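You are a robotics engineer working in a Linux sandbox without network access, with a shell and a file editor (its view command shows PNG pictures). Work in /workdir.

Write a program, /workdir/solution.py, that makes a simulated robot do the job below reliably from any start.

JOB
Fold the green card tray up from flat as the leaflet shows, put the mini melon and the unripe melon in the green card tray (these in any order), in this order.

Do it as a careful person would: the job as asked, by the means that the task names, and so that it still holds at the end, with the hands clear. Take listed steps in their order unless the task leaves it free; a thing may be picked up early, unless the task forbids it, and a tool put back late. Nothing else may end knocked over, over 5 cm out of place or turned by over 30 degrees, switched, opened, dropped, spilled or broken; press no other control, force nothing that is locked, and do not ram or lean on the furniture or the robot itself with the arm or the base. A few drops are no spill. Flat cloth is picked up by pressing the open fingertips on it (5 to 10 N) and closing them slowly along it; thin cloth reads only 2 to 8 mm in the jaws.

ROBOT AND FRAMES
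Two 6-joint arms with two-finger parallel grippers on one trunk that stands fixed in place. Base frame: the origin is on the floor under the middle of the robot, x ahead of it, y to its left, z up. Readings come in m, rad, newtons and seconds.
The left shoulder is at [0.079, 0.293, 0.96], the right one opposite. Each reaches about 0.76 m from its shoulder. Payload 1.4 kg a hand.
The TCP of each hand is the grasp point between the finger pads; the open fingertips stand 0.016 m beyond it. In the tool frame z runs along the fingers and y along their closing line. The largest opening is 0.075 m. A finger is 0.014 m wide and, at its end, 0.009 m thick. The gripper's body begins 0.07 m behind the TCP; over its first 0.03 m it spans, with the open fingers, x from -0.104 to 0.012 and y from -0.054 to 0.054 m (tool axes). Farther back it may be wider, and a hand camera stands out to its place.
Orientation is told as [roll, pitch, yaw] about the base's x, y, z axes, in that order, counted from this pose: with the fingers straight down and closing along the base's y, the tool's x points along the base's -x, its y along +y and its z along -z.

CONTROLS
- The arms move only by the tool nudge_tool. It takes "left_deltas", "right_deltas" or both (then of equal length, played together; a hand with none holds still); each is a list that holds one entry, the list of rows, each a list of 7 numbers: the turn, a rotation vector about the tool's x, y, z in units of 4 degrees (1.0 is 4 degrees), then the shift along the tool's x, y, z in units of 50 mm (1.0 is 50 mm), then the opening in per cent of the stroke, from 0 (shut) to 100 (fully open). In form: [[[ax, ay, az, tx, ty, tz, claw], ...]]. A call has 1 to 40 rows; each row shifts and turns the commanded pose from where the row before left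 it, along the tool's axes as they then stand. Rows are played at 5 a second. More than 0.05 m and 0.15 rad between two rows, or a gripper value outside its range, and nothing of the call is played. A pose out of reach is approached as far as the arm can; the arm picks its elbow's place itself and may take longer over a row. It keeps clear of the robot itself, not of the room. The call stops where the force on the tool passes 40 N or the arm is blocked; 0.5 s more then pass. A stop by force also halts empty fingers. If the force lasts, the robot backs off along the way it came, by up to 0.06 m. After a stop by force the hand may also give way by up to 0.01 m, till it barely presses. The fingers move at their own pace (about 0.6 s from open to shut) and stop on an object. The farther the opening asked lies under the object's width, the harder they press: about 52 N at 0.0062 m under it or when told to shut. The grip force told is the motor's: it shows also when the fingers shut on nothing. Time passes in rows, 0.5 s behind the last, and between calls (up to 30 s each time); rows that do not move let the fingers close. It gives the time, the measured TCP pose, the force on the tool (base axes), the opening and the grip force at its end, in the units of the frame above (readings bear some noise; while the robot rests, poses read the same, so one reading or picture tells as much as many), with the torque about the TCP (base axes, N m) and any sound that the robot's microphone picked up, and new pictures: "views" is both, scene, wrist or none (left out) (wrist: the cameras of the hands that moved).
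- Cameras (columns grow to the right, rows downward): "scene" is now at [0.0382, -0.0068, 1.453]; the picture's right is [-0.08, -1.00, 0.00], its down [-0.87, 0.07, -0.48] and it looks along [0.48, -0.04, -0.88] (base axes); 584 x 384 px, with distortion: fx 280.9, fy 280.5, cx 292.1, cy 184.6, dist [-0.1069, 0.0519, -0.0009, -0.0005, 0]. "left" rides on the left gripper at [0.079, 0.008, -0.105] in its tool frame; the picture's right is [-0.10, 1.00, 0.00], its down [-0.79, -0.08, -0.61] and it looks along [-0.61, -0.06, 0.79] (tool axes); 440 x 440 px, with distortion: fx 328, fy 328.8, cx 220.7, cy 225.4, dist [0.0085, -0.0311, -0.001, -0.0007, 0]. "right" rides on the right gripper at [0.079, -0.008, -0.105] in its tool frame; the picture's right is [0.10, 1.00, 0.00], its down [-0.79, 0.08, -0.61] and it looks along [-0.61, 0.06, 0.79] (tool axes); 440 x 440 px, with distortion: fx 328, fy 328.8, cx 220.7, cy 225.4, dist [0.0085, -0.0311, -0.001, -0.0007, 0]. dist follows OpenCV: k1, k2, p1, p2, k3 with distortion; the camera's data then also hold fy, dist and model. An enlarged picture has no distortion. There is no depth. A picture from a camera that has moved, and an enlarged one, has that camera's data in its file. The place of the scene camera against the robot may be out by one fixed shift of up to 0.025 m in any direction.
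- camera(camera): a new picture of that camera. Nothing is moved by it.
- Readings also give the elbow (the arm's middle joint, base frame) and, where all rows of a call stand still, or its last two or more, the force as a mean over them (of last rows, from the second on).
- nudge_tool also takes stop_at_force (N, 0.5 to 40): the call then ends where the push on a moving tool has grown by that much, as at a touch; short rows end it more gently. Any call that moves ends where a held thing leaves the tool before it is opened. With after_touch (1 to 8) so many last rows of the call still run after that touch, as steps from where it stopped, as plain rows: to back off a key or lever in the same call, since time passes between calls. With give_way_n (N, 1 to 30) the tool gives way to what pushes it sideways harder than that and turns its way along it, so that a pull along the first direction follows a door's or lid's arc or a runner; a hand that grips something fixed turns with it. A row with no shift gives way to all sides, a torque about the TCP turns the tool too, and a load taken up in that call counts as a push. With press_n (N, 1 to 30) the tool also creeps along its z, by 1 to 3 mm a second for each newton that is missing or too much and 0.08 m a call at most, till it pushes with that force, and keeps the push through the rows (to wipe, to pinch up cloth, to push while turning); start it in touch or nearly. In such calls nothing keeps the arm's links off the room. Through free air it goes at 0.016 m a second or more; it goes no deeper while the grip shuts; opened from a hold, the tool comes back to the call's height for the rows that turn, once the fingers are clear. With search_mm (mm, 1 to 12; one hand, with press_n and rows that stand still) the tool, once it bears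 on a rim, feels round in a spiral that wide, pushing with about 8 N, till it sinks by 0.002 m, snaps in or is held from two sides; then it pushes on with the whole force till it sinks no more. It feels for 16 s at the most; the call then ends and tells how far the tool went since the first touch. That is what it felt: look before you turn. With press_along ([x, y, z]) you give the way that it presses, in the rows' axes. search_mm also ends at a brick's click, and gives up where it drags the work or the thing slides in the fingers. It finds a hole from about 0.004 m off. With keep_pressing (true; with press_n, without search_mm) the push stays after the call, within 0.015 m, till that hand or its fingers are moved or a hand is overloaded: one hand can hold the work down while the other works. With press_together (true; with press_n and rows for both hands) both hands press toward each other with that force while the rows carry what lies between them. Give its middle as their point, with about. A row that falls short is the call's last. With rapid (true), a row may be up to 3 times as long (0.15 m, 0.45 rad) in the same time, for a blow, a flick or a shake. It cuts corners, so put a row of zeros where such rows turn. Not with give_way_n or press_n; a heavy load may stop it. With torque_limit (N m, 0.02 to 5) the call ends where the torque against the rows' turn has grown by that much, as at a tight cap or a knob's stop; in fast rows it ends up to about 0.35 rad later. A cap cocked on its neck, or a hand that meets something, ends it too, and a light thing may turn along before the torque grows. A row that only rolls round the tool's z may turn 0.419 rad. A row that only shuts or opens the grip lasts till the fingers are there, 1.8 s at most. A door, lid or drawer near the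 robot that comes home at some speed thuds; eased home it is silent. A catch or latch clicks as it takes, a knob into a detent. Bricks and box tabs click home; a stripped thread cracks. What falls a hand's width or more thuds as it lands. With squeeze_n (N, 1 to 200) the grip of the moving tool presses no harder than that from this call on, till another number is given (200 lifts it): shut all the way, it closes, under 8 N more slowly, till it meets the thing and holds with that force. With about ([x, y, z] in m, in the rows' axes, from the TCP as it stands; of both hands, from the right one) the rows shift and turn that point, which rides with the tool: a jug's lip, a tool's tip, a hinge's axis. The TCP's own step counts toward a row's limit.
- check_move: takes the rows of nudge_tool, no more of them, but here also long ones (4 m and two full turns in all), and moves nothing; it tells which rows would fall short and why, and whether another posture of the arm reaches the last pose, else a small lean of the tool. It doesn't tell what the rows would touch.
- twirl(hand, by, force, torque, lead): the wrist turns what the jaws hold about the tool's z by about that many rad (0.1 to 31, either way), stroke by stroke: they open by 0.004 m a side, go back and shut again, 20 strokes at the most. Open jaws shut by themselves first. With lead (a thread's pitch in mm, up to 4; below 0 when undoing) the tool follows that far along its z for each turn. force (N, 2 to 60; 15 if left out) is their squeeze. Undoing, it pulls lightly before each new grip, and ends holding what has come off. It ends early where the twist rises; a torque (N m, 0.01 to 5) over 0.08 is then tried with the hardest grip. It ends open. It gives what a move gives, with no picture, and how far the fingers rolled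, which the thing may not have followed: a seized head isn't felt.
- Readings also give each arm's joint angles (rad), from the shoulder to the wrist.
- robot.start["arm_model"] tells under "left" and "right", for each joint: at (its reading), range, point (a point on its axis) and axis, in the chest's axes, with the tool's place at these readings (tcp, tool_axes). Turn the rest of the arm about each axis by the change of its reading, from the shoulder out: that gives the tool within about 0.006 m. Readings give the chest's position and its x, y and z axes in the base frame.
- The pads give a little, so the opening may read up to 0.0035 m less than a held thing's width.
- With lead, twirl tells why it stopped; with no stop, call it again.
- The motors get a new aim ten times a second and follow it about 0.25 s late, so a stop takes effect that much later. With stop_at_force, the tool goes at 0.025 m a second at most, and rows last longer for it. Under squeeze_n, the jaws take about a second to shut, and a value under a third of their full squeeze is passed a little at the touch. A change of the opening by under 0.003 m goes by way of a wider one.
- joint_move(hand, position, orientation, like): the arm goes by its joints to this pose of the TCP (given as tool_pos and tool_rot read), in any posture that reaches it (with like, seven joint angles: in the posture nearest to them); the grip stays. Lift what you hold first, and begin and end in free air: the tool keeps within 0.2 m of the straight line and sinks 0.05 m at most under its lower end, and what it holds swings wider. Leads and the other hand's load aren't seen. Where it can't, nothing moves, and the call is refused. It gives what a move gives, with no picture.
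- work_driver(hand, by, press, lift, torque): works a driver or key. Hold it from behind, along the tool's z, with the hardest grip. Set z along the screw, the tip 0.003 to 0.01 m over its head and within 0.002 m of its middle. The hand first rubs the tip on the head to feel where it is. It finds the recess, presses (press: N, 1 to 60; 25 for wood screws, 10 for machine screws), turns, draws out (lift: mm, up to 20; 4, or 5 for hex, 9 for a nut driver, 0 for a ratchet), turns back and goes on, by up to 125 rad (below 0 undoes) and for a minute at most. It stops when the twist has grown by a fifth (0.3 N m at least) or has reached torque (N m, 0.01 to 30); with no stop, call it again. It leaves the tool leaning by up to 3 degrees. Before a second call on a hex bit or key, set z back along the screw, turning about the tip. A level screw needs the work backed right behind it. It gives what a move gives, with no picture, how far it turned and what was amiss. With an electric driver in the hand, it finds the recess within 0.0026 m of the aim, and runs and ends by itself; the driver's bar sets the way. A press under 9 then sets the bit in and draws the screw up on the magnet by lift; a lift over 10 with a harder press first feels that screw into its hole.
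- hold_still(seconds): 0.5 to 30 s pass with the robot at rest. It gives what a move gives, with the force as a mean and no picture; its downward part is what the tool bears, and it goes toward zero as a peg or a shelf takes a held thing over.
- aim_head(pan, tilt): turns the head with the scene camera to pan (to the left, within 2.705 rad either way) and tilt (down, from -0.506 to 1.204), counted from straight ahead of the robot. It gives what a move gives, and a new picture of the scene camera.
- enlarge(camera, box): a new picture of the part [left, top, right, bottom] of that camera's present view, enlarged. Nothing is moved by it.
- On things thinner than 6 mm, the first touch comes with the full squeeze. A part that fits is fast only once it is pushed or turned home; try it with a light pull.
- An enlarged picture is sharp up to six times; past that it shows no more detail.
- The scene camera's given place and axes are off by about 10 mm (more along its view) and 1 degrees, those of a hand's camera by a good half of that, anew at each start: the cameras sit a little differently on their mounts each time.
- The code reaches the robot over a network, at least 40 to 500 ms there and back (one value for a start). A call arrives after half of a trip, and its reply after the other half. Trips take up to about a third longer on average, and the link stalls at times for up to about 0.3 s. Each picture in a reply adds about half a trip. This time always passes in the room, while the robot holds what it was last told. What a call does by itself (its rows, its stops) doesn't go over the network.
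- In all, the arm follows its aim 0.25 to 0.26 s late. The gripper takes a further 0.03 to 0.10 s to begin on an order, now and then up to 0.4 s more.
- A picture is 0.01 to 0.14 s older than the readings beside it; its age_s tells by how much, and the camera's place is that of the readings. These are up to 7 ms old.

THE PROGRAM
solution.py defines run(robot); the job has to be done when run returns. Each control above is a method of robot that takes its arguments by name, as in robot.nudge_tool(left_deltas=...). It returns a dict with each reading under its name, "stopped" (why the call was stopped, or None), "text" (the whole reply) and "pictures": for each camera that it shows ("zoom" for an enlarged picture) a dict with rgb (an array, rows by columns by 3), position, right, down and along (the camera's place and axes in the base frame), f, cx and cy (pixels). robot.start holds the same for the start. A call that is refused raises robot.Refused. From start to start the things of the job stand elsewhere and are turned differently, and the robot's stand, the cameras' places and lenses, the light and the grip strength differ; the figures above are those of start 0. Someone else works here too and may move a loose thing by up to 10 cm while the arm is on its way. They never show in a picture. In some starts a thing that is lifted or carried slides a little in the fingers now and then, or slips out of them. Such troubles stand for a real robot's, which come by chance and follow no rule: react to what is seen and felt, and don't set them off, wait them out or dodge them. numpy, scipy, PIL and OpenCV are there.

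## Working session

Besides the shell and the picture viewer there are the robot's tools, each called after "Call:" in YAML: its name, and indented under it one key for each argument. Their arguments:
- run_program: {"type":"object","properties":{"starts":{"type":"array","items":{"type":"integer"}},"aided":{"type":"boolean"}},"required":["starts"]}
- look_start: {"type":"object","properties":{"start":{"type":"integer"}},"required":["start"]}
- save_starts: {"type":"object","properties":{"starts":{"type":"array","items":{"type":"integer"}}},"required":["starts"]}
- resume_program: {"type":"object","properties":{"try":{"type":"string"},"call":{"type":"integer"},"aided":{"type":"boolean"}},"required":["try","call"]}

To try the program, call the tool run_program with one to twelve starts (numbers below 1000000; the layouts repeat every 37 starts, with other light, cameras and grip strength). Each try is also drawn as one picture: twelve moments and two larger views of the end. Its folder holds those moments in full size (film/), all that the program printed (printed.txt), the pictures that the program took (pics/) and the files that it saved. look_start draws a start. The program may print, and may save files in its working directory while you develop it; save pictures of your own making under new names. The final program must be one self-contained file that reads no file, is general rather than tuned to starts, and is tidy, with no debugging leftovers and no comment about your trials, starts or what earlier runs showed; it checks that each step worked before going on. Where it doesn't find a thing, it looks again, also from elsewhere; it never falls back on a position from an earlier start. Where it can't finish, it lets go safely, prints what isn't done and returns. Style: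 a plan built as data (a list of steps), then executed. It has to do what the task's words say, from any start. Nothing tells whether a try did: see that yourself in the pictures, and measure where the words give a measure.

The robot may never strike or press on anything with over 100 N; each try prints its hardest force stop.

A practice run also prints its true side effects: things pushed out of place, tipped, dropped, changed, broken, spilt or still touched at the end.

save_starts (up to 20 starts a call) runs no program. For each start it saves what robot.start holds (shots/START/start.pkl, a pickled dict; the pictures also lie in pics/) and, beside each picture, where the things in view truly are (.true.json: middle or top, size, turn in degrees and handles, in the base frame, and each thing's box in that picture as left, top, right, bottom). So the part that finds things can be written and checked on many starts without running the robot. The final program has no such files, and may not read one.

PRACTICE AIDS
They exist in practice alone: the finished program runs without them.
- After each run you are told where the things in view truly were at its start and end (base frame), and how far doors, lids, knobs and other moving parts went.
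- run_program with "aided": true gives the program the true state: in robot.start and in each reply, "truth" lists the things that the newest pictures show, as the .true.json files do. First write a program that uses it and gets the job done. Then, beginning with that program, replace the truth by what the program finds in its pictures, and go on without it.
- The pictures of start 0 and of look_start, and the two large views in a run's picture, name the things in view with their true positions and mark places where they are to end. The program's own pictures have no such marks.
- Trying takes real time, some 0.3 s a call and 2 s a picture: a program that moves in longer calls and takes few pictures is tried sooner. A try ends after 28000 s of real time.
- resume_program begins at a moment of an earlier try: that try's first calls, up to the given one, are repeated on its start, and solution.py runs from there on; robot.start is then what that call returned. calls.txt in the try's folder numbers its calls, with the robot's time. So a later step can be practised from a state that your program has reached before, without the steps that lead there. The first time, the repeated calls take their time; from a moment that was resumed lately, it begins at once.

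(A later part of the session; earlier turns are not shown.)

```bash
cd /workdir; ls; wc -l src/*; cat mk.sh; cat dev.py
```

```text
__pycache__
a.txt
all.py
b.txt
body.py
cmap.py
col.py
crop.py
dev.py
e1.py
e10.py
e11.py
e2.py
e3.py
e4.py
e5.py
e6.py
e7.py
e8.py
e9.py
ed.py
ed18.py
ed19.py
errs.pkl
geo.py
leaf.pkl
lib0.py
m1.out
m13.txt
m14.txt
mk.sh
mock.out
mock.py
mock_all.txt
mont.py
mounts.pkl
mounts_old.pkl
old
p.out
pics
runs
sh.py
shots
sol_full.py
solution.py
src
st.py
start0
surveys
t.py
t1.py
t10.py
t11.py
t12.py
t13.py
t14.py
t15.py
t16.py
t17.py
t18.py
t19.py
t2.py
t20.py
t21.py
t22.py
t23.py
t24.py
t25.py
t26.py
t27.py
t28.py
t29.py
t3.py
t30.py
t31.py
t32.py
t33.py
t34.py
t35.py
t36.py
t37.py
t38.py
t39.py
t4.py
t40.py
t41.py
t42.py
t43.py
t44.py
t45.py
t46.py
t5.py
t50.py
t51.py
t52.py
t53.py
t54.py
t55.py
t56.py
t57.py
t58.py
t59.py
t6.py
t60.py
t61.py
t62.py
t63.py
t64.py
t65.py
t66.py
t67.py
t7.py
t8.py
t9.py
tab.py
tabs.pkl
taus.npy
top.py
top.txt
tr.py
tr.sh
tr2.py
v
vlib.py
   234 src/a_arm.py
   110 src/b_tray.py
   107 src/c_rig.py
   528 src/d_plan.py
   515 src/e_see.py
   645 src/f_steps.py
   143 src/g_run.py
  2282 total
#!/bin/bash
cd /workdir; cat src/*.py "$@" > solution.py; python3 -m py_compile solution.py; cat src/*.py dev.py > sol_full.py
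import pickle, time
np.set_printoptions(precision=3, suppress=True, linewidth=170)
_print = print
def print(*a):
    if __name__ == 'mock': return _print(*a)
    with open('trace.txt', 'a') as f: _print(*a, file=f)
def truth_of(reply): return {t['name'].replace('green card tray ', ''): t for t in reply.get('truth', [])}
def tray_from_truth(T, old=None):
    if 'green card tray' in T:
        t = T['green card tray']; y = np.radians(t['yaw'])
        if old is not None: y = old.yaw + (y - old.yaw + np.pi/2) % np.pi - np.pi/2
        else: y = y if np.sin(y) < 0 else y - np.pi
        tray = Tray(t['centre'][0], t['centre'][1], y)
    else: tray = Tray(old.x, old.y, old.yaw)
    if old is not None: tray.angles = dict(old.angles)
    tops = {}
    for n, t in T.items():
        if 'pivot' not in t: continue
        u, v, _ = tray.local(np.array(t['pivot'])); e, s, a = int(np.sign(u)), int(np.sign(v)), np.radians(t['now'])
        if 'ear' in n: tray.angles['ear', e, s] = a
        elif 'outer' in n: tray.angles['outer', e] = a
        elif 'top' in n or 'inner' in n: tops.setdefault(e, []).append(a)
        else: tray.angles['wall', s] = a
        if 'top' in n: TOPS[e] = f'(t{t["now"]:.0f})'
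    for e, a in tops.items(): tray.angles['inner', e] = 2*np.mean(a)
    return tray
def leaflet_from_truth(t):
    y = np.radians(t['yaw']); back = heading(y + np.pi/2); c = np.array([*t['centre'][:2], TABLE])
    if back @ c < 0: back = -back
    return Leaflet(c - back*0.0965, back)
def fmt(tray):
    A = {k: int(round(np.degrees(a))) for k, a in tray.angles.items()}
    return (f"({tray.x:.3f},{tray.y:.3f},{np.degrees(tray.yaw):.0f}) W{A['wall',-1]},{A['wall',1]} " +
            ' '.join(f"[{e:+d} E{A['ear',e,-1]},{A['ear',e,1]} O{A['outer',e]} I{A['inner',e]}{TOPS.get(e,'')}]" for e in SIDES if any(abs(a) > 1 for k, a in A.items() if k[0] != 'wall' and k[1] == e)))
TOPS = {}
CALLS = [0]; PICS = [0]; TRUE = {'tray': None, 'things': {}}; OVERRIDE = False
def keep(*item):
    if __name__ != 'mock':
        with open(f'log{CALLS[0]//250:02}.pkl', 'ab') as f: pickle.dump(item, f)
_call = Rig.call
def call(self, control, **k):
    CALLS[0] += 1
    t0 = self.reply['clock']; r = _call(self, control, **k)
    rows = max([len(v[0]) for n, v in k.items() if n.endswith('_deltas')], default=0)
    if rows and not r['stopped'] and r['clock'] - t0 < rows*.2 + .45: print(f"   SHORT call {CALLS[0]} {r['clock']-t0:.1f}s for {rows} rows")
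    picture = None
    if control in ('camera', 'enlarge'):
        PICS[0] += 1; picture = dict(next(iter(r['pictures'].values())) if control == 'x' else r['pictures']['zoom' if control == 'enlarge' else k['camera']])
        picture['rgb'] = cv2.imencode('.png', picture['rgb'])[1].tobytes()
        if T := truth_of(r):
            TRUE['things'].update(T)
            if TRUE['tray'] or 'green card tray' in T: TRUE['tray'] = tray_from_truth(T, TRUE['tray'])
    keep('call', CALLS[0], control, k, {n: v for n, v in r.items() if n not in ('pictures', 'arm_model', 'text') and (picture or n != 'truth')}, picture)
    if r['heard']: print('   HEARD', r['heard'])
    if r['stopped']: print(f'   STOP #{CALLS[0]}', r['stopped'][:90])
    return r
Rig.call = call
def off(a, b):
    d = np.degrees(a.numbers() - b.numbers()); names = ['W-', 'W+', 'E--', 'E-+', 'E+-', 'E++', 'O-', 'O+', 'I-', 'I+']
    return f"{a.distance_to(b)*1e3:.0f}mm " + ' '.join(f'{n}{x:+.0f}' for n, x in zip(names, d[3:]) if abs(x) > (8 if n[0] == 'I' else 3.5))
class DevEyes(Eyes):
    def scene(self, around=None):
        self.taken.append(Eyes.scene(self, around)); return self.taken[-1]
    def hand(self, arm):
        self.taken.append(Eyes.hand(self, arm)); return self.taken[-1]
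    def calibrate(self, arms, hands):
        seen = Eyes.calibrate(self, arms, hands); true = TRUE['tray']
        if seen: print('survey', fmt(seen.tray), f'share {seen.share:.2f}', true and off(seen.tray, true), 'scene', (seen.views[0].error*1e3).round(), 'mounts', {a[0]: (m*1e3).round().tolist() for a, m in self.mounts.items()})
        keep('calibrate', CALLS[0], self.scene_error)
        return seen
    def sight(self, tray, arms, creases, search, twice):
        self.taken = []; first = CALLS[0] + 1; before = [self.hand_error(a) for a in arms]
        seen = Eyes.sight(self, tray, arms, creases, search, twice); true = TRUE['tray']
        keep('sight', first, CALLS[0], tray.numbers(), arms, creases, search, self.scene_error, self.mounts, seen.tray.numbers(), [v.error for v in seen.views], seen.share, true and true.numbers())
        self.remark = f"s{seen.share:.2f}{'W' * (len(self.taken) > len(arms) + 1)} d{((seen.views[1].error[:3] - before[0])*1e3).round()}"
        if true: self.remark += ' off ' + off(seen.tray, true)
        return seen
class DevJob(Job):
    def __init__(self, robot):
        Job.__init__(self, robot); self.eyes = DevEyes(self.rig); self.eyes.taken = []
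        keep('start', {**{k: v for k, v in robot.start.items() if k != 'pictures'}}, self.eyes.casts)
        if T := truth_of(robot.start): TRUE['things'].update(T); TRUE['tray'] = tray_from_truth(T) if 'green card tray' in T else None
    def survey(self):
        Job.survey(self); T = TRUE['things']
        print('leaflet', self.leaflet.foot[:2], round(np.degrees(np.arctan2(*self.leaflet.back[1::-1]))), 'leaflet' in T and (leaflet_from_truth(T['leaflet']).foot - self.leaflet.foot)[:2])
    def note_melons(self, views):
        seen = Job.note_melons(self, views); T = TRUE['things']; keep('melons', CALLS[0], len(views), {n: (self.melons[n].centre, self.melons[n].yaw) for n in seen})
        print('   melons', *(f"{n[0]} {self.melons[n].centre}" + (f" off {((self.melons[n].centre - T[n]['centre'])*1e3).round()} {(np.degrees(self.melons[n].yaw) - T[n]['yaw'] + 90) % 180 - 90:.0f}" if n in T else '') for n in sorted(seen)))
        return seen
    def begin(self, step): print(f"== #{CALLS[0]} {self.rig.reply['clock']:.0f}s {step.name}")
    def look(self, arms, creases=(), search=False, twice=False):
        try: return Job.look(self, arms, creases, search, twice)
        finally: print(f"   {'SEE' if creases or search else 'aim'} {arms[0][0]}", fmt(self.tray) if creases or search else '', getattr(self.eyes, 'remark', ''))
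    def drag(self, goal):
        print(f'== #{CALLS[0]} drag to', fmt(goal)[:19]); Job.drag(self, goal)
    def look_closely(self, name, *a):
        d = Job.look_closely(self, name, *a); T = TRUE['things']; m = self.melons[name]
        print('   close', (d*1e3).round(), name in T and f"off {((m.centre - T[name]['centre'])*1e3).round()} {(np.degrees(m.yaw) - T[name]['yaw'] + 90) % 180 - 90:.0f}")
        return d
    def note(self, tag, arm):
        rig, tray = self.rig, self.tray
        f = np.array(rig.reply[arm + '_wrist_force']); p = rig.pose(arm)
        s = f"   {tag} {arm[0]} {(tray.local(p.tip)*1e3).round()} F{np.array([f@tray.way(1,0), f@tray.way(0,1), f[2]]).round()} w{p.opening*1e3:.1f}"
        if TRUE['tray'] and __name__ != 'mock' and tag.split()[0] in ('pushed', 'pinched', 'lifted', 'pressed'): rig.call('camera', camera=arm); s += ' ' + (fmt(TRUE['tray']) if tag[:3] not in ('pin', 'pre') else ' '.join(f"O{TRUE['tray'].degrees('outer', e):.1f} I{TRUE['tray'].degrees('inner', e):.1f}{TOPS.get(e)}" for e in [int(np.sign(tray.local(p.tip)[0]))]))
        print(s)
    def get_set(self, step):
        p = Job.get_set(self, step); T = self.tray; R = p.R
        print(f"   hold {(T.local(self.rig.pose(self.holder).tip)[:2]*1e3).round()} posture {p.arm[0]} at {(T.local(p.path[0].point + p.shift)*1e3).round()} z({R[:,2]@T.way(1,0):.2f},{R[:,2]@T.way(0,1):.2f}) x{np.degrees(np.arctan2(R[:,0]@T.way(0,1),R[:,0]@T.way(1,0))):.0f}")
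        return p
    def plan_at(self, name, makers, arms, like=None):
        p = Job.plan_at(self, name, makers, arms, like); m = self.melons[name]
        if p:
            d = (m.centre - self.eyes.hand_error(p.arm) - p.path[0].point)[:2]
            print(f"   {makers[0].func.__name__[6:]} {p.arm[0]} {getattr(p.path[-1], 'offset', [0]*3)[2]*1e3:.0f}/{length(d)*1e3:.0f} tilt {np.degrees(np.arccos(-p.R[2,2])):.0f} slope {np.degrees(np.arcsin(abs(p.R[2,1]))):.0f} cam {p.R[2,0]:.1f} skew {np.degrees(np.arcsin(abs(p.R[:,1]@heading(m.yaw)))):.0f}")
        return p
JOB = DevJob
```

```bash
cd /workdir; cat src/f_steps.py | head -420
```

```text
# ------------------------------------------------------------------ doing the steps

DRAG_FORCE, FOLD_FORCES, RIM_FORCE = 10, (16, 24), 18
LIGHT_SQUEEZE, MELON_SQUEEZE, FULL_SQUEEZE = 14, 22, 200
TAB_SQUEEZES = [(FULL_SQUEEZE, 14, 14), (24, 12, 16), (FULL_SQUEEZE, 8, 14), (FULL_SQUEEZE, 16, 12), (34, 10, 16)]  # a pinch, then two slides
GRASP_DEPTHS = [(0, 0), (0.005, 0), (0.01, 0), (0.004, 0.008), (0.008, 0.008), (0.004, 0.015), (0.008, 0.015), (0.008, 0.022)]
CREASE_SECONDS, LOOKOUT, LAY_REACH, HOPELESS = 8, 0.15, 0.535, 7
ALL_WAYS = unit(np.array([way for way in product((-1, 0, 1), (-1, 0, 1), (0, 1)) if any(way)]))
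PARKED = {arm: np.array([swing, -0.05, 1.45, 1.4, np.pi / 2, 0.0]) for arm, swing in zip(ARMS, (-0.4, 0.05))}


class Moved(StepFailed):
    """A thing is no longer where the stroke was planned for."""


def parked(arm, swing=None):
    """A pose high up and out of the way. The right arm stays in front of its shoulder: the table may end at a wall there."""
    return chain(arm, PARKED[arm] if swing is None else np.array([swing, *PARKED[arm][1:]]), FULL_OPENING)[0]


class Job:
    """What is known of the table, and the actions of which the steps are made."""

    def __init__(self, robot):
        self.rig = Rig(robot)
        self.eyes = Eyes(self.rig)
        self.tray, self.leaflet, self.rest, self.table, self.melons = None, None, None, None, {}
        self.holder, self.hold_force, self.held, self.cornered = None, 0, None, False
        self.clicks, self.pried = Counter(), set()  # by end; the creases at whose edge a lift has been tried
        self.tried, self.spurned = [], []  # the tool's axes in this try at a step, and in the tries that went wrong

    def obstacles(self, *but):
        things = self.leaflet, self.rest, *self.melons.values()
        return [thing for thing in things if thing and not any(thing is other for other in but)]

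    # ---- looking

    def sweep(self, arm, swings=(0.05, 0.4, 0.75)):
        """A hand's views of the table from high above it, and its poses for them."""
        views, poses = [], []
        for swing in swings:
            self.travel(arm, parked(arm, swing))
            views.append(self.eyes.hand(arm))
            poses.append(self.rig.pose(arm))
        self.travel(arm, parked(arm))
        return views, poses

    def park(self, arms=ARMS):
        for arm in sorted(arms, key=lambda arm: -self.rig.pose(arm).tip[2]):
            if length(self.rig.pose(arm).p - parked(arm).p) > 0.02 and not self.holds(arm):
                self.travel(arm, parked(arm))

    def survey(self):
        """Finds the tray, the table, the leaflet, the melons and their rest."""
        for arm in ARMS:
            self.rise(arm, 0.12)
        self.park()
        for swings in ((0.05, 0.4, 0.75), (0.2, 0.55, 0.9)):
            arms, hands = zip(*((arm, view) for arm in ARMS for view in self.eyes.learn_mount(arm, *self.sweep(arm, swings))))
            if seen := self.eyes.calibrate(arms, hands):
                break
        else:
            raise StepFailed("the flat tray is not seen")
        views = [self.eyes.scene(), *seen.views[1:]]
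        self.tray, self.leaflet, self.table = seen.tray, find_leaflet(views), find_table(views, seen.tray)
        if len(self.note_melons(views)) == 2:
            self.rest = Rest.under(*self.melons.values())

    def inland(self, point):
        """How far a point lies within the part of the table that is known to be there."""
        return cv2.pointPolygonTest(self.table, numbers(point[:2]), True)

    def note_melons(self, views):
        """Notes each melon as the surest of these views shows it, and tells which were seen."""
        sights = sorted(((share / (0.005 + view.doubt[3] * length(melon.centre - view.position)), name, melon) for view in views
                         for name, (melon, share) in find_melons(view).items()), key=lambda sight: sight[0])
        seen = {name: melon for _, name, melon in sights}
        self.melons.update(seen)
        return set(seen)

    def find_melon(self, name):
        """Looks for a melon with the arms out of the way: by the scene camera, then by each hand."""
        self.melons.pop(name, None)
        self.park()
        if name not in self.note_melons([self.eyes.scene()]) and not any(name in self.note_melons(self.sweep(arm)[0]) for arm in ARMS):
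            raise StepFailed(f"the {name} is not seen")

    def inspect(self, creases=()):
        """Looks the tray over with both hands off it."""
        self.let_go()
        self.park()
        self.look(ARMS, [*creases, *self.tray.loose_creases()])

    def look(self, arms, creases=(), search=False, twice=False):
        """Brings the tray up to date; gives how far these hands truly are from where they read."""
        seen = self.eyes.sight(self.tray, arms, creases, search, twice)
        if seen.share < 0.4:
            raise StepFailed("the tray is not seen clearly")
        self.tray = seen.tray
        return [view.error[:3] for view in seen.views[1:]]

    def lookout(self, arm, pose):
        """The pose above this one from which the hand's camera sees the most, as far as the other arm leaves room."""
        way = raised(arm, joints_for(arm, pose), TABLE + LOOKOUT)
        clear = [*(self.room_at(arm, np.array(way), FULL_OPENING)[2:] > 0.012), False]
        return chain(arm, way[min(1 + clear.index(False), len(way) - 1)], FULL_OPENING)[0]

    def line_up(self, posture, stroke_of):
        """Looks at the tray from above a stroke, and fits the posture to where the hand sees it."""
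        arm, planned = posture.arm, self.tray
        lookout = self.lookout(arm, posture.pose(0))
        if self.held:
            self.travel(arm, lookout.opened(0.0), 0.13)
        else:
            self.travel(arm, lookout)
        error, = self.look([arm])
        if self.tray.distance_to(planned) > 0.02 or np.abs(self.tray.numbers() - planned.numbers())[3:].max() > 0.25:
            raise Moved("the tray is not as it was")
        if not self.held:
            self.rig.move(arm, [lookout.opened(float(posture.pose(0).opening))] * 2)
        return replace(posture, shift=posture.shift - error, path=stroke_of(self.tray).path)

    def look_back(self, arm, creases=(), search=False):
        """Looks at the tray from above the place where a hand has just worked."""
        self.travel(arm, self.lookout(arm, self.rig.pose(arm)).opened(self.rig.told[arm].opening))
        self.look([arm], creases, search)

    # ---- getting about

    def room_at(self, arm, q, opening):
        """An arm's least gap, at each of these joint angles, to the other arm and the things that stand about."""
        balls = arm_balls(arm, q, opening)
        return np.minimum(gap_between(balls, self.rig.balls(OTHER[arm])) - 0.022, room_in_scene(balls, self.obstacles()))

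    def room_over_tray(self, arm, q, opening):
        return self.tray.room_for(arm_balls(arm, q, opening)).min(-1) - 0.01 if self.tray else np.ones(q.shape[:-1])

    def way_out(self, arm, q, opening):
        """Joint angles on the way from a tight spot into free air, each step the one that gains the most room."""
        way, best = [q], -np.inf
        while len(way) < 14:
            options = joints_for(arm, chain(arm, way[-1])[0].shifted(0.015 * ALL_WAYS))
            options = np.vstack([options, way[-1] + 0.04 * np.eye(6)[:3], way[-1] - 0.04 * np.eye(6)[:3]])
            options = options[joint_room(options) >= min(joint_room(q), 0.03)]
            merit = sum(-np.exp(-room(arm, options, opening) / 0.01) for room in (self.room_at, self.room_over_tray))
            if not len(options) or merit.max() <= best or best > -0.003:
                break
            way.append(options[merit.argmax()])
            best = merit.max()
        return way

    def travel(self, arm, goal, least_height=0.0):
        """Brings a hand through free air to a pose, by the first of several ways that keeps clear of everything."""
        rig = self.rig
        rig.resettle(arm)
        start, best, most = rig.told[arm], None, -np.inf
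        opening = max(rig.pose(arm).opening, goal.opening)
        ends = rig.joints(arm), joints_for(arm, goal)
        if joint_room(ends[1]) < -0.02:
            raise StepFailed(f"a pose is out of the {arm} arm's reach")
        if self.leaflet and self.leaflet.room_for(arm_balls(arm, ends[1], goal.opening)).min() < 0:
            raise StepFailed(f"the leaflet is in the {arm} hand's way")
        enough = min(0.015, *self.room_at(arm, np.array(ends), opening) - 0.002)
        for tight, share, height in product((False, True), (0, 0.5, 1), (least_height, 0.16, 0.23, 0.3)):
            if not share and height == least_height:
                exits = [self.way_out(arm, q, opening) if tight else [q] for q in ends]
            out, back = (way[:-1] + raised(arm, way[-1], TABLE + height) for way in exits)
            middle = (out[-1] + back[-1]) / 2
            across = [out[-1], *([middle + share * (PARKED[arm] - middle)] if share else []), back[-1]]
            way = joint_way([*out[:-1], *across, *back[-2::-1]])
            room = min(self.room_at(arm, way, opening).min(), self.room_over_tray(arm, joint_way(across), opening).min())
            if room > most:
                best, most = way, room
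            if room >= enough:
                break
        if most < min(enough, 0.002):
            self.note(f"NOWAY {most:.3f} {enough:.3f} {self.room_at(arm, np.array(ends), opening)} {np.round(ends, 2).tolist()} {rig.joints(OTHER[arm]).round(2)}", arm)
            raise StepFailed(f"the {arm} arm has no clear way")
        openings = np.linspace(start.opening, goal.opening, len(best))
        rig.move(arm, [chain(arm, q, opening)[0] for q, opening in zip(best[1:-1], openings[1:])] + [goal])
        if rig.astray(arm) and length(rig.pose(arm).p - goal.p) < 0.04:
            rig.resettle(arm)
            rig.move(arm, [goal])
        if not rig.arrives(arm, goal, 0.015):
            raise StepFailed(f"the {arm} hand did not get where it was sent")

    def descend(self, arm, goal):
        """From a lookout, straight down to a pose."""
        way = raised(arm, joints_for(arm, goal), self.rig.told[arm].tip[2] - 0.03)
        if joint_room(way[0]) < -0.02:
            raise StepFailed(f"a pose is out of the {arm} arm's reach")
        self.rig.move(arm, [chain(arm, q, goal.opening)[0] for q in way[::-1]])
        if not self.rig.arrives(arm, goal, 0.012):
            raise StepFailed(f"the {arm} hand did not get down to its place")

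    def rise(self, arm, by):
        """Straight up, as far as the other arm leaves room."""
        pose, opening = self.rig.pose(arm), self.rig.told[arm].opening
        way = np.array(raised(arm, self.rig.joints(arm), pose.tip[2] + by))
        gaps = gap_between(arm_balls(arm, way, opening), self.rig.balls(OTHER[arm]))
        count = [*(gaps[1:] > min(gaps[0], ARM_GAP - 0.01)), False].index(False)
        self.rig.move(arm, [chain(arm, q, opening)[0] for q in way[1:count + 1]], step=0.02)

    def make_way(self, arm, poses, gap=0.1):
        """Takes the other arm off if it is near one of these poses of a hand, or the way up from them."""
        other = OTHER[arm]
        way = np.array([q for pose in poses for q in raised(arm, joints_for(arm, pose), TABLE + LOOKOUT)])
        if gap_between(arm_balls(arm, way, FULL_OPENING), self.rig.balls(other)).min() < gap:
            self.park([other])

    def let_go(self):
        if arm := self.holder:
            self.make_way(arm, [self.rig.pose(arm)], 0.07)
            self.holder = None
            self.rise(arm, 0.09)

    def back_off(self):
        """After trouble: frees both hands, the upper one first, and takes them out of the way, but for one with a melon."""
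        rig, self.holder = self.rig, None
        arms = sorted(ARMS, key=lambda arm: -rig.pose(arm).tip[2])
        for arm in arms:
            pose = rig.pose(arm)
            rig.told[arm] = pose.opened(0.0 if self.holds(arm) else min(pose.opening + 0.015 * (pose.opening > 0.001), FULL_OPENING))
            rig.unsure.add(arm)
            with suppress(StepFailed):
                rig.move(arm, [rig.told[arm]] * 2)
                self.rise(arm, TABLE + 0.12 - pose.tip[2])
        for arm in arms * 2:
            with suppress(StepFailed):
                self.park([arm])

    # ---- a place at which the arms can work

    def effort(self, steps, tray, limit=np.inf):
        """The cost of doing the steps in turn, beginning with this tray, the first counting most; it gives up above the limit."""
        total = 0.0
        for number, step in enumerate(steps):
            stroke = step.stroke(tray)
            rising = tray.folded({crease: max(tray.angles[crease], np.radians(50)) for crease in step.result if crease[0] == "wall"})
            barred = catches(rising) or step.swings and not self.may_stand(step.after(tray), tray)
            cost = HOPELESS if barred else min(plan_hold(step.hold(tray, stroke.trays), stroke, self.obstacles())[0], HOPELESS)
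            total += cost ** 2 / (1 + number)
            if total > limit:
                break
            tray = tray if barred and step.swings else step.after(tray)
        return total

    def may_stand(self, goal, start=None):
        """Whether the middle of the floor lies where there is surely table, and the card keeps clear of all things on its way there."""
        if any(self.inland(goal.at(end * 0.1, side * 0.03)) < 0 for end, side in product(SIDES, SIDES)) or catches(goal):
            return False
        rim = self.tray.local(MODEL.place(MODEL.frames(self.tray), slice(None, None, 5))[0])
        places = [(start or self.tray).toward(goal, share) for share in np.linspace(0, 1, 6)]
        rims = np.pad([place.at(0, 0) + rim @ turn(UP * place.yaw).T for place in places], ((0, 0), (0, 0), (0, 1)))
        rooms = ((thing.room_for(rims).min(1), self.spacing(thing)) for thing in self.obstacles())
        return all(room.min() >= min(room[0], spacing) - 0.003 for room, spacing in rooms)

    def spacing(self, thing):
        """The gap that the card keeps from a thing. A cornered blank may come close, and nudge the leaflet a little."""
        if self.cornered and not self.handles():
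            return -0.036 if thing is self.leaflet else 0.004
        return 0.022

    def handles(self):
        return [side for side in SIDES if self.tray.degrees("wall", side) > 70]

    def places_around(self, spins=(0,), fineness=1):
        grid = np.arange(-0.18, 0.19, 0.03) / fineness
        return [self.tray.shifted((x, y), np.radians(spin) / fineness) for x, y, spin in product(grid, grid, spins)]

    def better_place(self, steps):
        """If the arms cannot do the first of these steps well where the tray is, a better place for all of them.
        If they cannot do it at all, and no place is found, the search is made finer."""
        tray, goal = self.tray, None
        if (first := self.effort(steps[:1], tray)) < 2.7 ** 2:
            return None
        least = self.effort(steps, tray) - 3
        handy = PLACE_FOR_ENDS if len(self.handles()) == 2 else PLACE_FOR_WALLS
        for fineness in (1, 2.5):
            places = sorted(self.places_around(range(-70, 71, 10) if self.handles() else [0], fineness),
                            key=lambda place: place.distance_to(handy) + 0.5 * place.distance_to(tray))
            better = (place for place in islice(filter(self.may_stand, places), 120) if self.effort(steps[:1], place) < first - 1)
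            for place in islice(better, 20):
                toll = 20 * place.distance_to(tray)
                if (effort := self.effort(steps, place, least - toll) + toll) < least:
                    least, goal = effort, place
            if goal or first < HOPELESS ** 2:
                break
        return goal

    def make_room(self, steps):
        """Slides the tray to a better place, if need be. A flat blank for which there is none is noted as cornered."""
        if goal := self.better_place(steps):
            for tolerance in (0, 0.02, 0.03, 0.04):
                if self.tray.distance_to(goal) > tolerance:
                    self.drag(goal)
        if steps[0].needed and not self.handles() and not self.cornered and self.effort(steps[:1], self.tray) >= HOPELESS ** 2:
            self.cornered = True
            raise Moved("the blank has no room for this step")

    def drag(self, goal):
        """Slides the tray to a place, or as far toward it as one arm can; a flat one only without turning."""
        rig, handles = self.rig, self.handles()
        goal = goal if handles else replace(goal, yaw=self.tray.yaw)
        if self.tray.distance_to(goal) < 0.015:
            return
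        self.let_go()
        for share in (1, 0.6, 0.3):
            near = self.tray.toward(goal, share)
            makers = [partial(wall_carry, goal=near, side=side) for side in handles] or [partial(floor_drag, goal=near)]
            (_, posture), maker = min(((plan_alone([(arm, maker(self.tray)) for arm in ARMS], self.obstacles()), maker) for maker in makers),
                                      key=lambda option: option[0][0])
            if posture:
                break
        else:
            raise StepFailed("no arm can slide the tray")
        self.make_way(posture.arm, posture.ends())
        arm, posture = posture.arm, self.line_up(posture, maker)
        poses = [posture.pose(index) for index in range(len(posture.path))]
        if handles:
            self.descend(arm, poses[0])
            rig.move(arm, [poses[0].opened(0.0)] * 3, squeeze_n=LIGHT_SQUEEZE)
            rig.move(arm, [pose.opened(0.0) for pose in poses], step=0.015)
            rig.move(arm, [poses[-1]] * 2, squeeze_n=FULL_SQUEEZE)
        else:
            self.descend(arm, poses[0].shifted(UP * 0.016))
            rig.move(arm, [poses[0].shifted(-UP * 0.002)], step=0.009)
            rig.play(arm, [pose.shifted(-UP * 0.002) for pose in [poses[0]] * 4 + poses], step=0.012,
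                     press_n=DRAG_FORCE, press_along=numbers(-posture.R[2]))
            rig.unsure.add(arm)
        self.rise(arm, 0.04)
        self.tray = near
        self.look_back(arm, search=True)

    # ---- folding

    def beside_holder(self, stroke):
        """The cost of the free arm's best posture for a stroke, and that posture."""
        if not (postures := Postures(OTHER[self.holder], stroke, self.obstacles())):
            return np.inf, None
        cost, _, index = postures.best_beside(self.rig.pose(self.holder).tip[None], self.rig.balls(self.holder)[None], [0], ARM_GAP - 0.007)
        return cost, None if index is None else postures[index]

    def cost_to_stay(self, holding, stroke):
        """The cost of a stroke if the holding hand stays as it is."""
        cramped = max(holding.margin - holding.room_for(self.rig.balls(self.holder)), 0)
        return self.beside_holder(stroke)[0] + holding.toll(self.rig.pose(self.holder).R) + 100 * cramped

    def get_set(self, step):
        """Sees that one hand holds the tray down for a step, and lines the other up above its stroke."""
        rig, stroke = self.rig, step.stroke(self.tray).unlike(self.spurned)
        holding = step.hold(self.tray, stroke.trays).unlike(self.spurned)
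        cost, hold = plan_hold(holding, stroke, self.obstacles())
        if not self.holder or step.swings or not self.cost_to_stay(holding, stroke) < cost + 0.6:
            self.let_go()
            if hold is None:
                raise StepFailed("the arms cannot reach that part of the tray")
            self.tried = [hold.R]
            self.make_way(hold.arm, hold.ends())
            pose = replace(self.line_up(hold, lambda tray: step.hold(tray, [])), shift=hold.shift).pose(0)
            self.descend(hold.arm, pose.shifted(UP * 0.016))
            rig.move(hold.arm, [pose.shifted(-UP * 0.002)], step=0.009)
            self.holder, self.hold_force = hold.arm, 0
        if step.hold_force != self.hold_force:
            rig.bear_down(self.holder, step.hold_force)
            self.hold_force = step.hold_force
        _, posture = self.beside_holder(step.stroke(self.tray).unlike(self.spurned))
        if posture is None:
            raise StepFailed("the free arm finds no posture for its stroke")
        self.tried = [posture.R]
        return self.line_up(posture, step.stroke)

    def set_before(self, posture):
        """Sets the fingertips a little before the start of a stroke. One that starts near the table is fitted
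        to its felt height; gives that posture, and whether the table was felt."""
        first = posture.path[0]
        start = posture.pose(0).shifted(-first.lead * 0.014)
        if first.point[2] > TABLE + 0.005:
            self.descend(posture.arm, start)
            return posture, False
        self.descend(posture.arm, start.shifted(UP * 0.016))
        start = start.shifted(UP * (TABLE - first.point[2]))
        height = self.rig.touch_down(posture.arm, start, 0.009)
        return posture.shifted(UP * (height - start.p[2] if height else 0)), bool(height)

    def push_through(self, step, spare=0, **options):
        """Runs a step's stroke, but for so many waypoints at its end."""
        posture, _ = self.set_before(self.get_set(step))
        arm, first, start = posture.arm, posture.path[0], posture.pose(0)
        run_up = [pushing(arm, start.shifted(first.lead * 0.014 * (t - 1)), first.force * t) for t in (0.33, 0.67)]
        self.tray = step.after(self.tray)
        self.rig.move(arm, run_up + posture.aims()[:len(posture.path) - spare], **options)
        self.note("pushed", arm)
        return posture

    def withdraw(self, step, arm, way):
        """Takes the hand off the card, and looks what has become of it."""
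        self.rig.move(arm, way, step=0.015)
        self.look_back(arm, step.creases(), step.swings)
        if not step.done(self):
            self.pried.difference_update(step.result)

    def lift_edge(self, step):
        """Where no table is felt the fingertips go lower; if its edge then was in their way, the tray is slid from it."""
        posture, on_table = self.set_before(self.get_set(step))
        posture = posture if on_table else posture.shifted(-UP * 0.006)
        rig, arm, lead, start = self.rig, posture.arm, posture.path[0].lead, posture.pose(0)
        rig.move(arm, [pushing(arm, start.shifted(-lead * before), lead * push - UP * down)
                       for before, push, down in [(0.009, 1, 2), (0.004, 3, 2), (0, 5, 3), (0, 8, 3), (0, 10, 3), (0, 10, 1)]])
        beyond = lead @ (rig.pose(arm).tip - start.tip)
        self.note(f"at edge {beyond * 1e3:.0f} dz {posture.shift[2] * 1e3:.0f} {on_table}", arm)
        if beyond < 0.02:
            self.tray = step.after(self.tray)
            rig.move(arm, posture.shifted(lead * max(beyond - 0.002, 0)).aims())
            self.note("lifted", arm)
        here = Pose(rig.pose(arm).p, posture.R)
        self.pried.update(step.result)
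        self.withdraw(step, arm, [here.shifted(UP * 0.004), here.shifted(UP * 0.012 - lead * 0.036)])
        if not on_table and not step.done(self):
            places = (self.tray.shifted(lead * by) for by in (0.035, -0.03))
```

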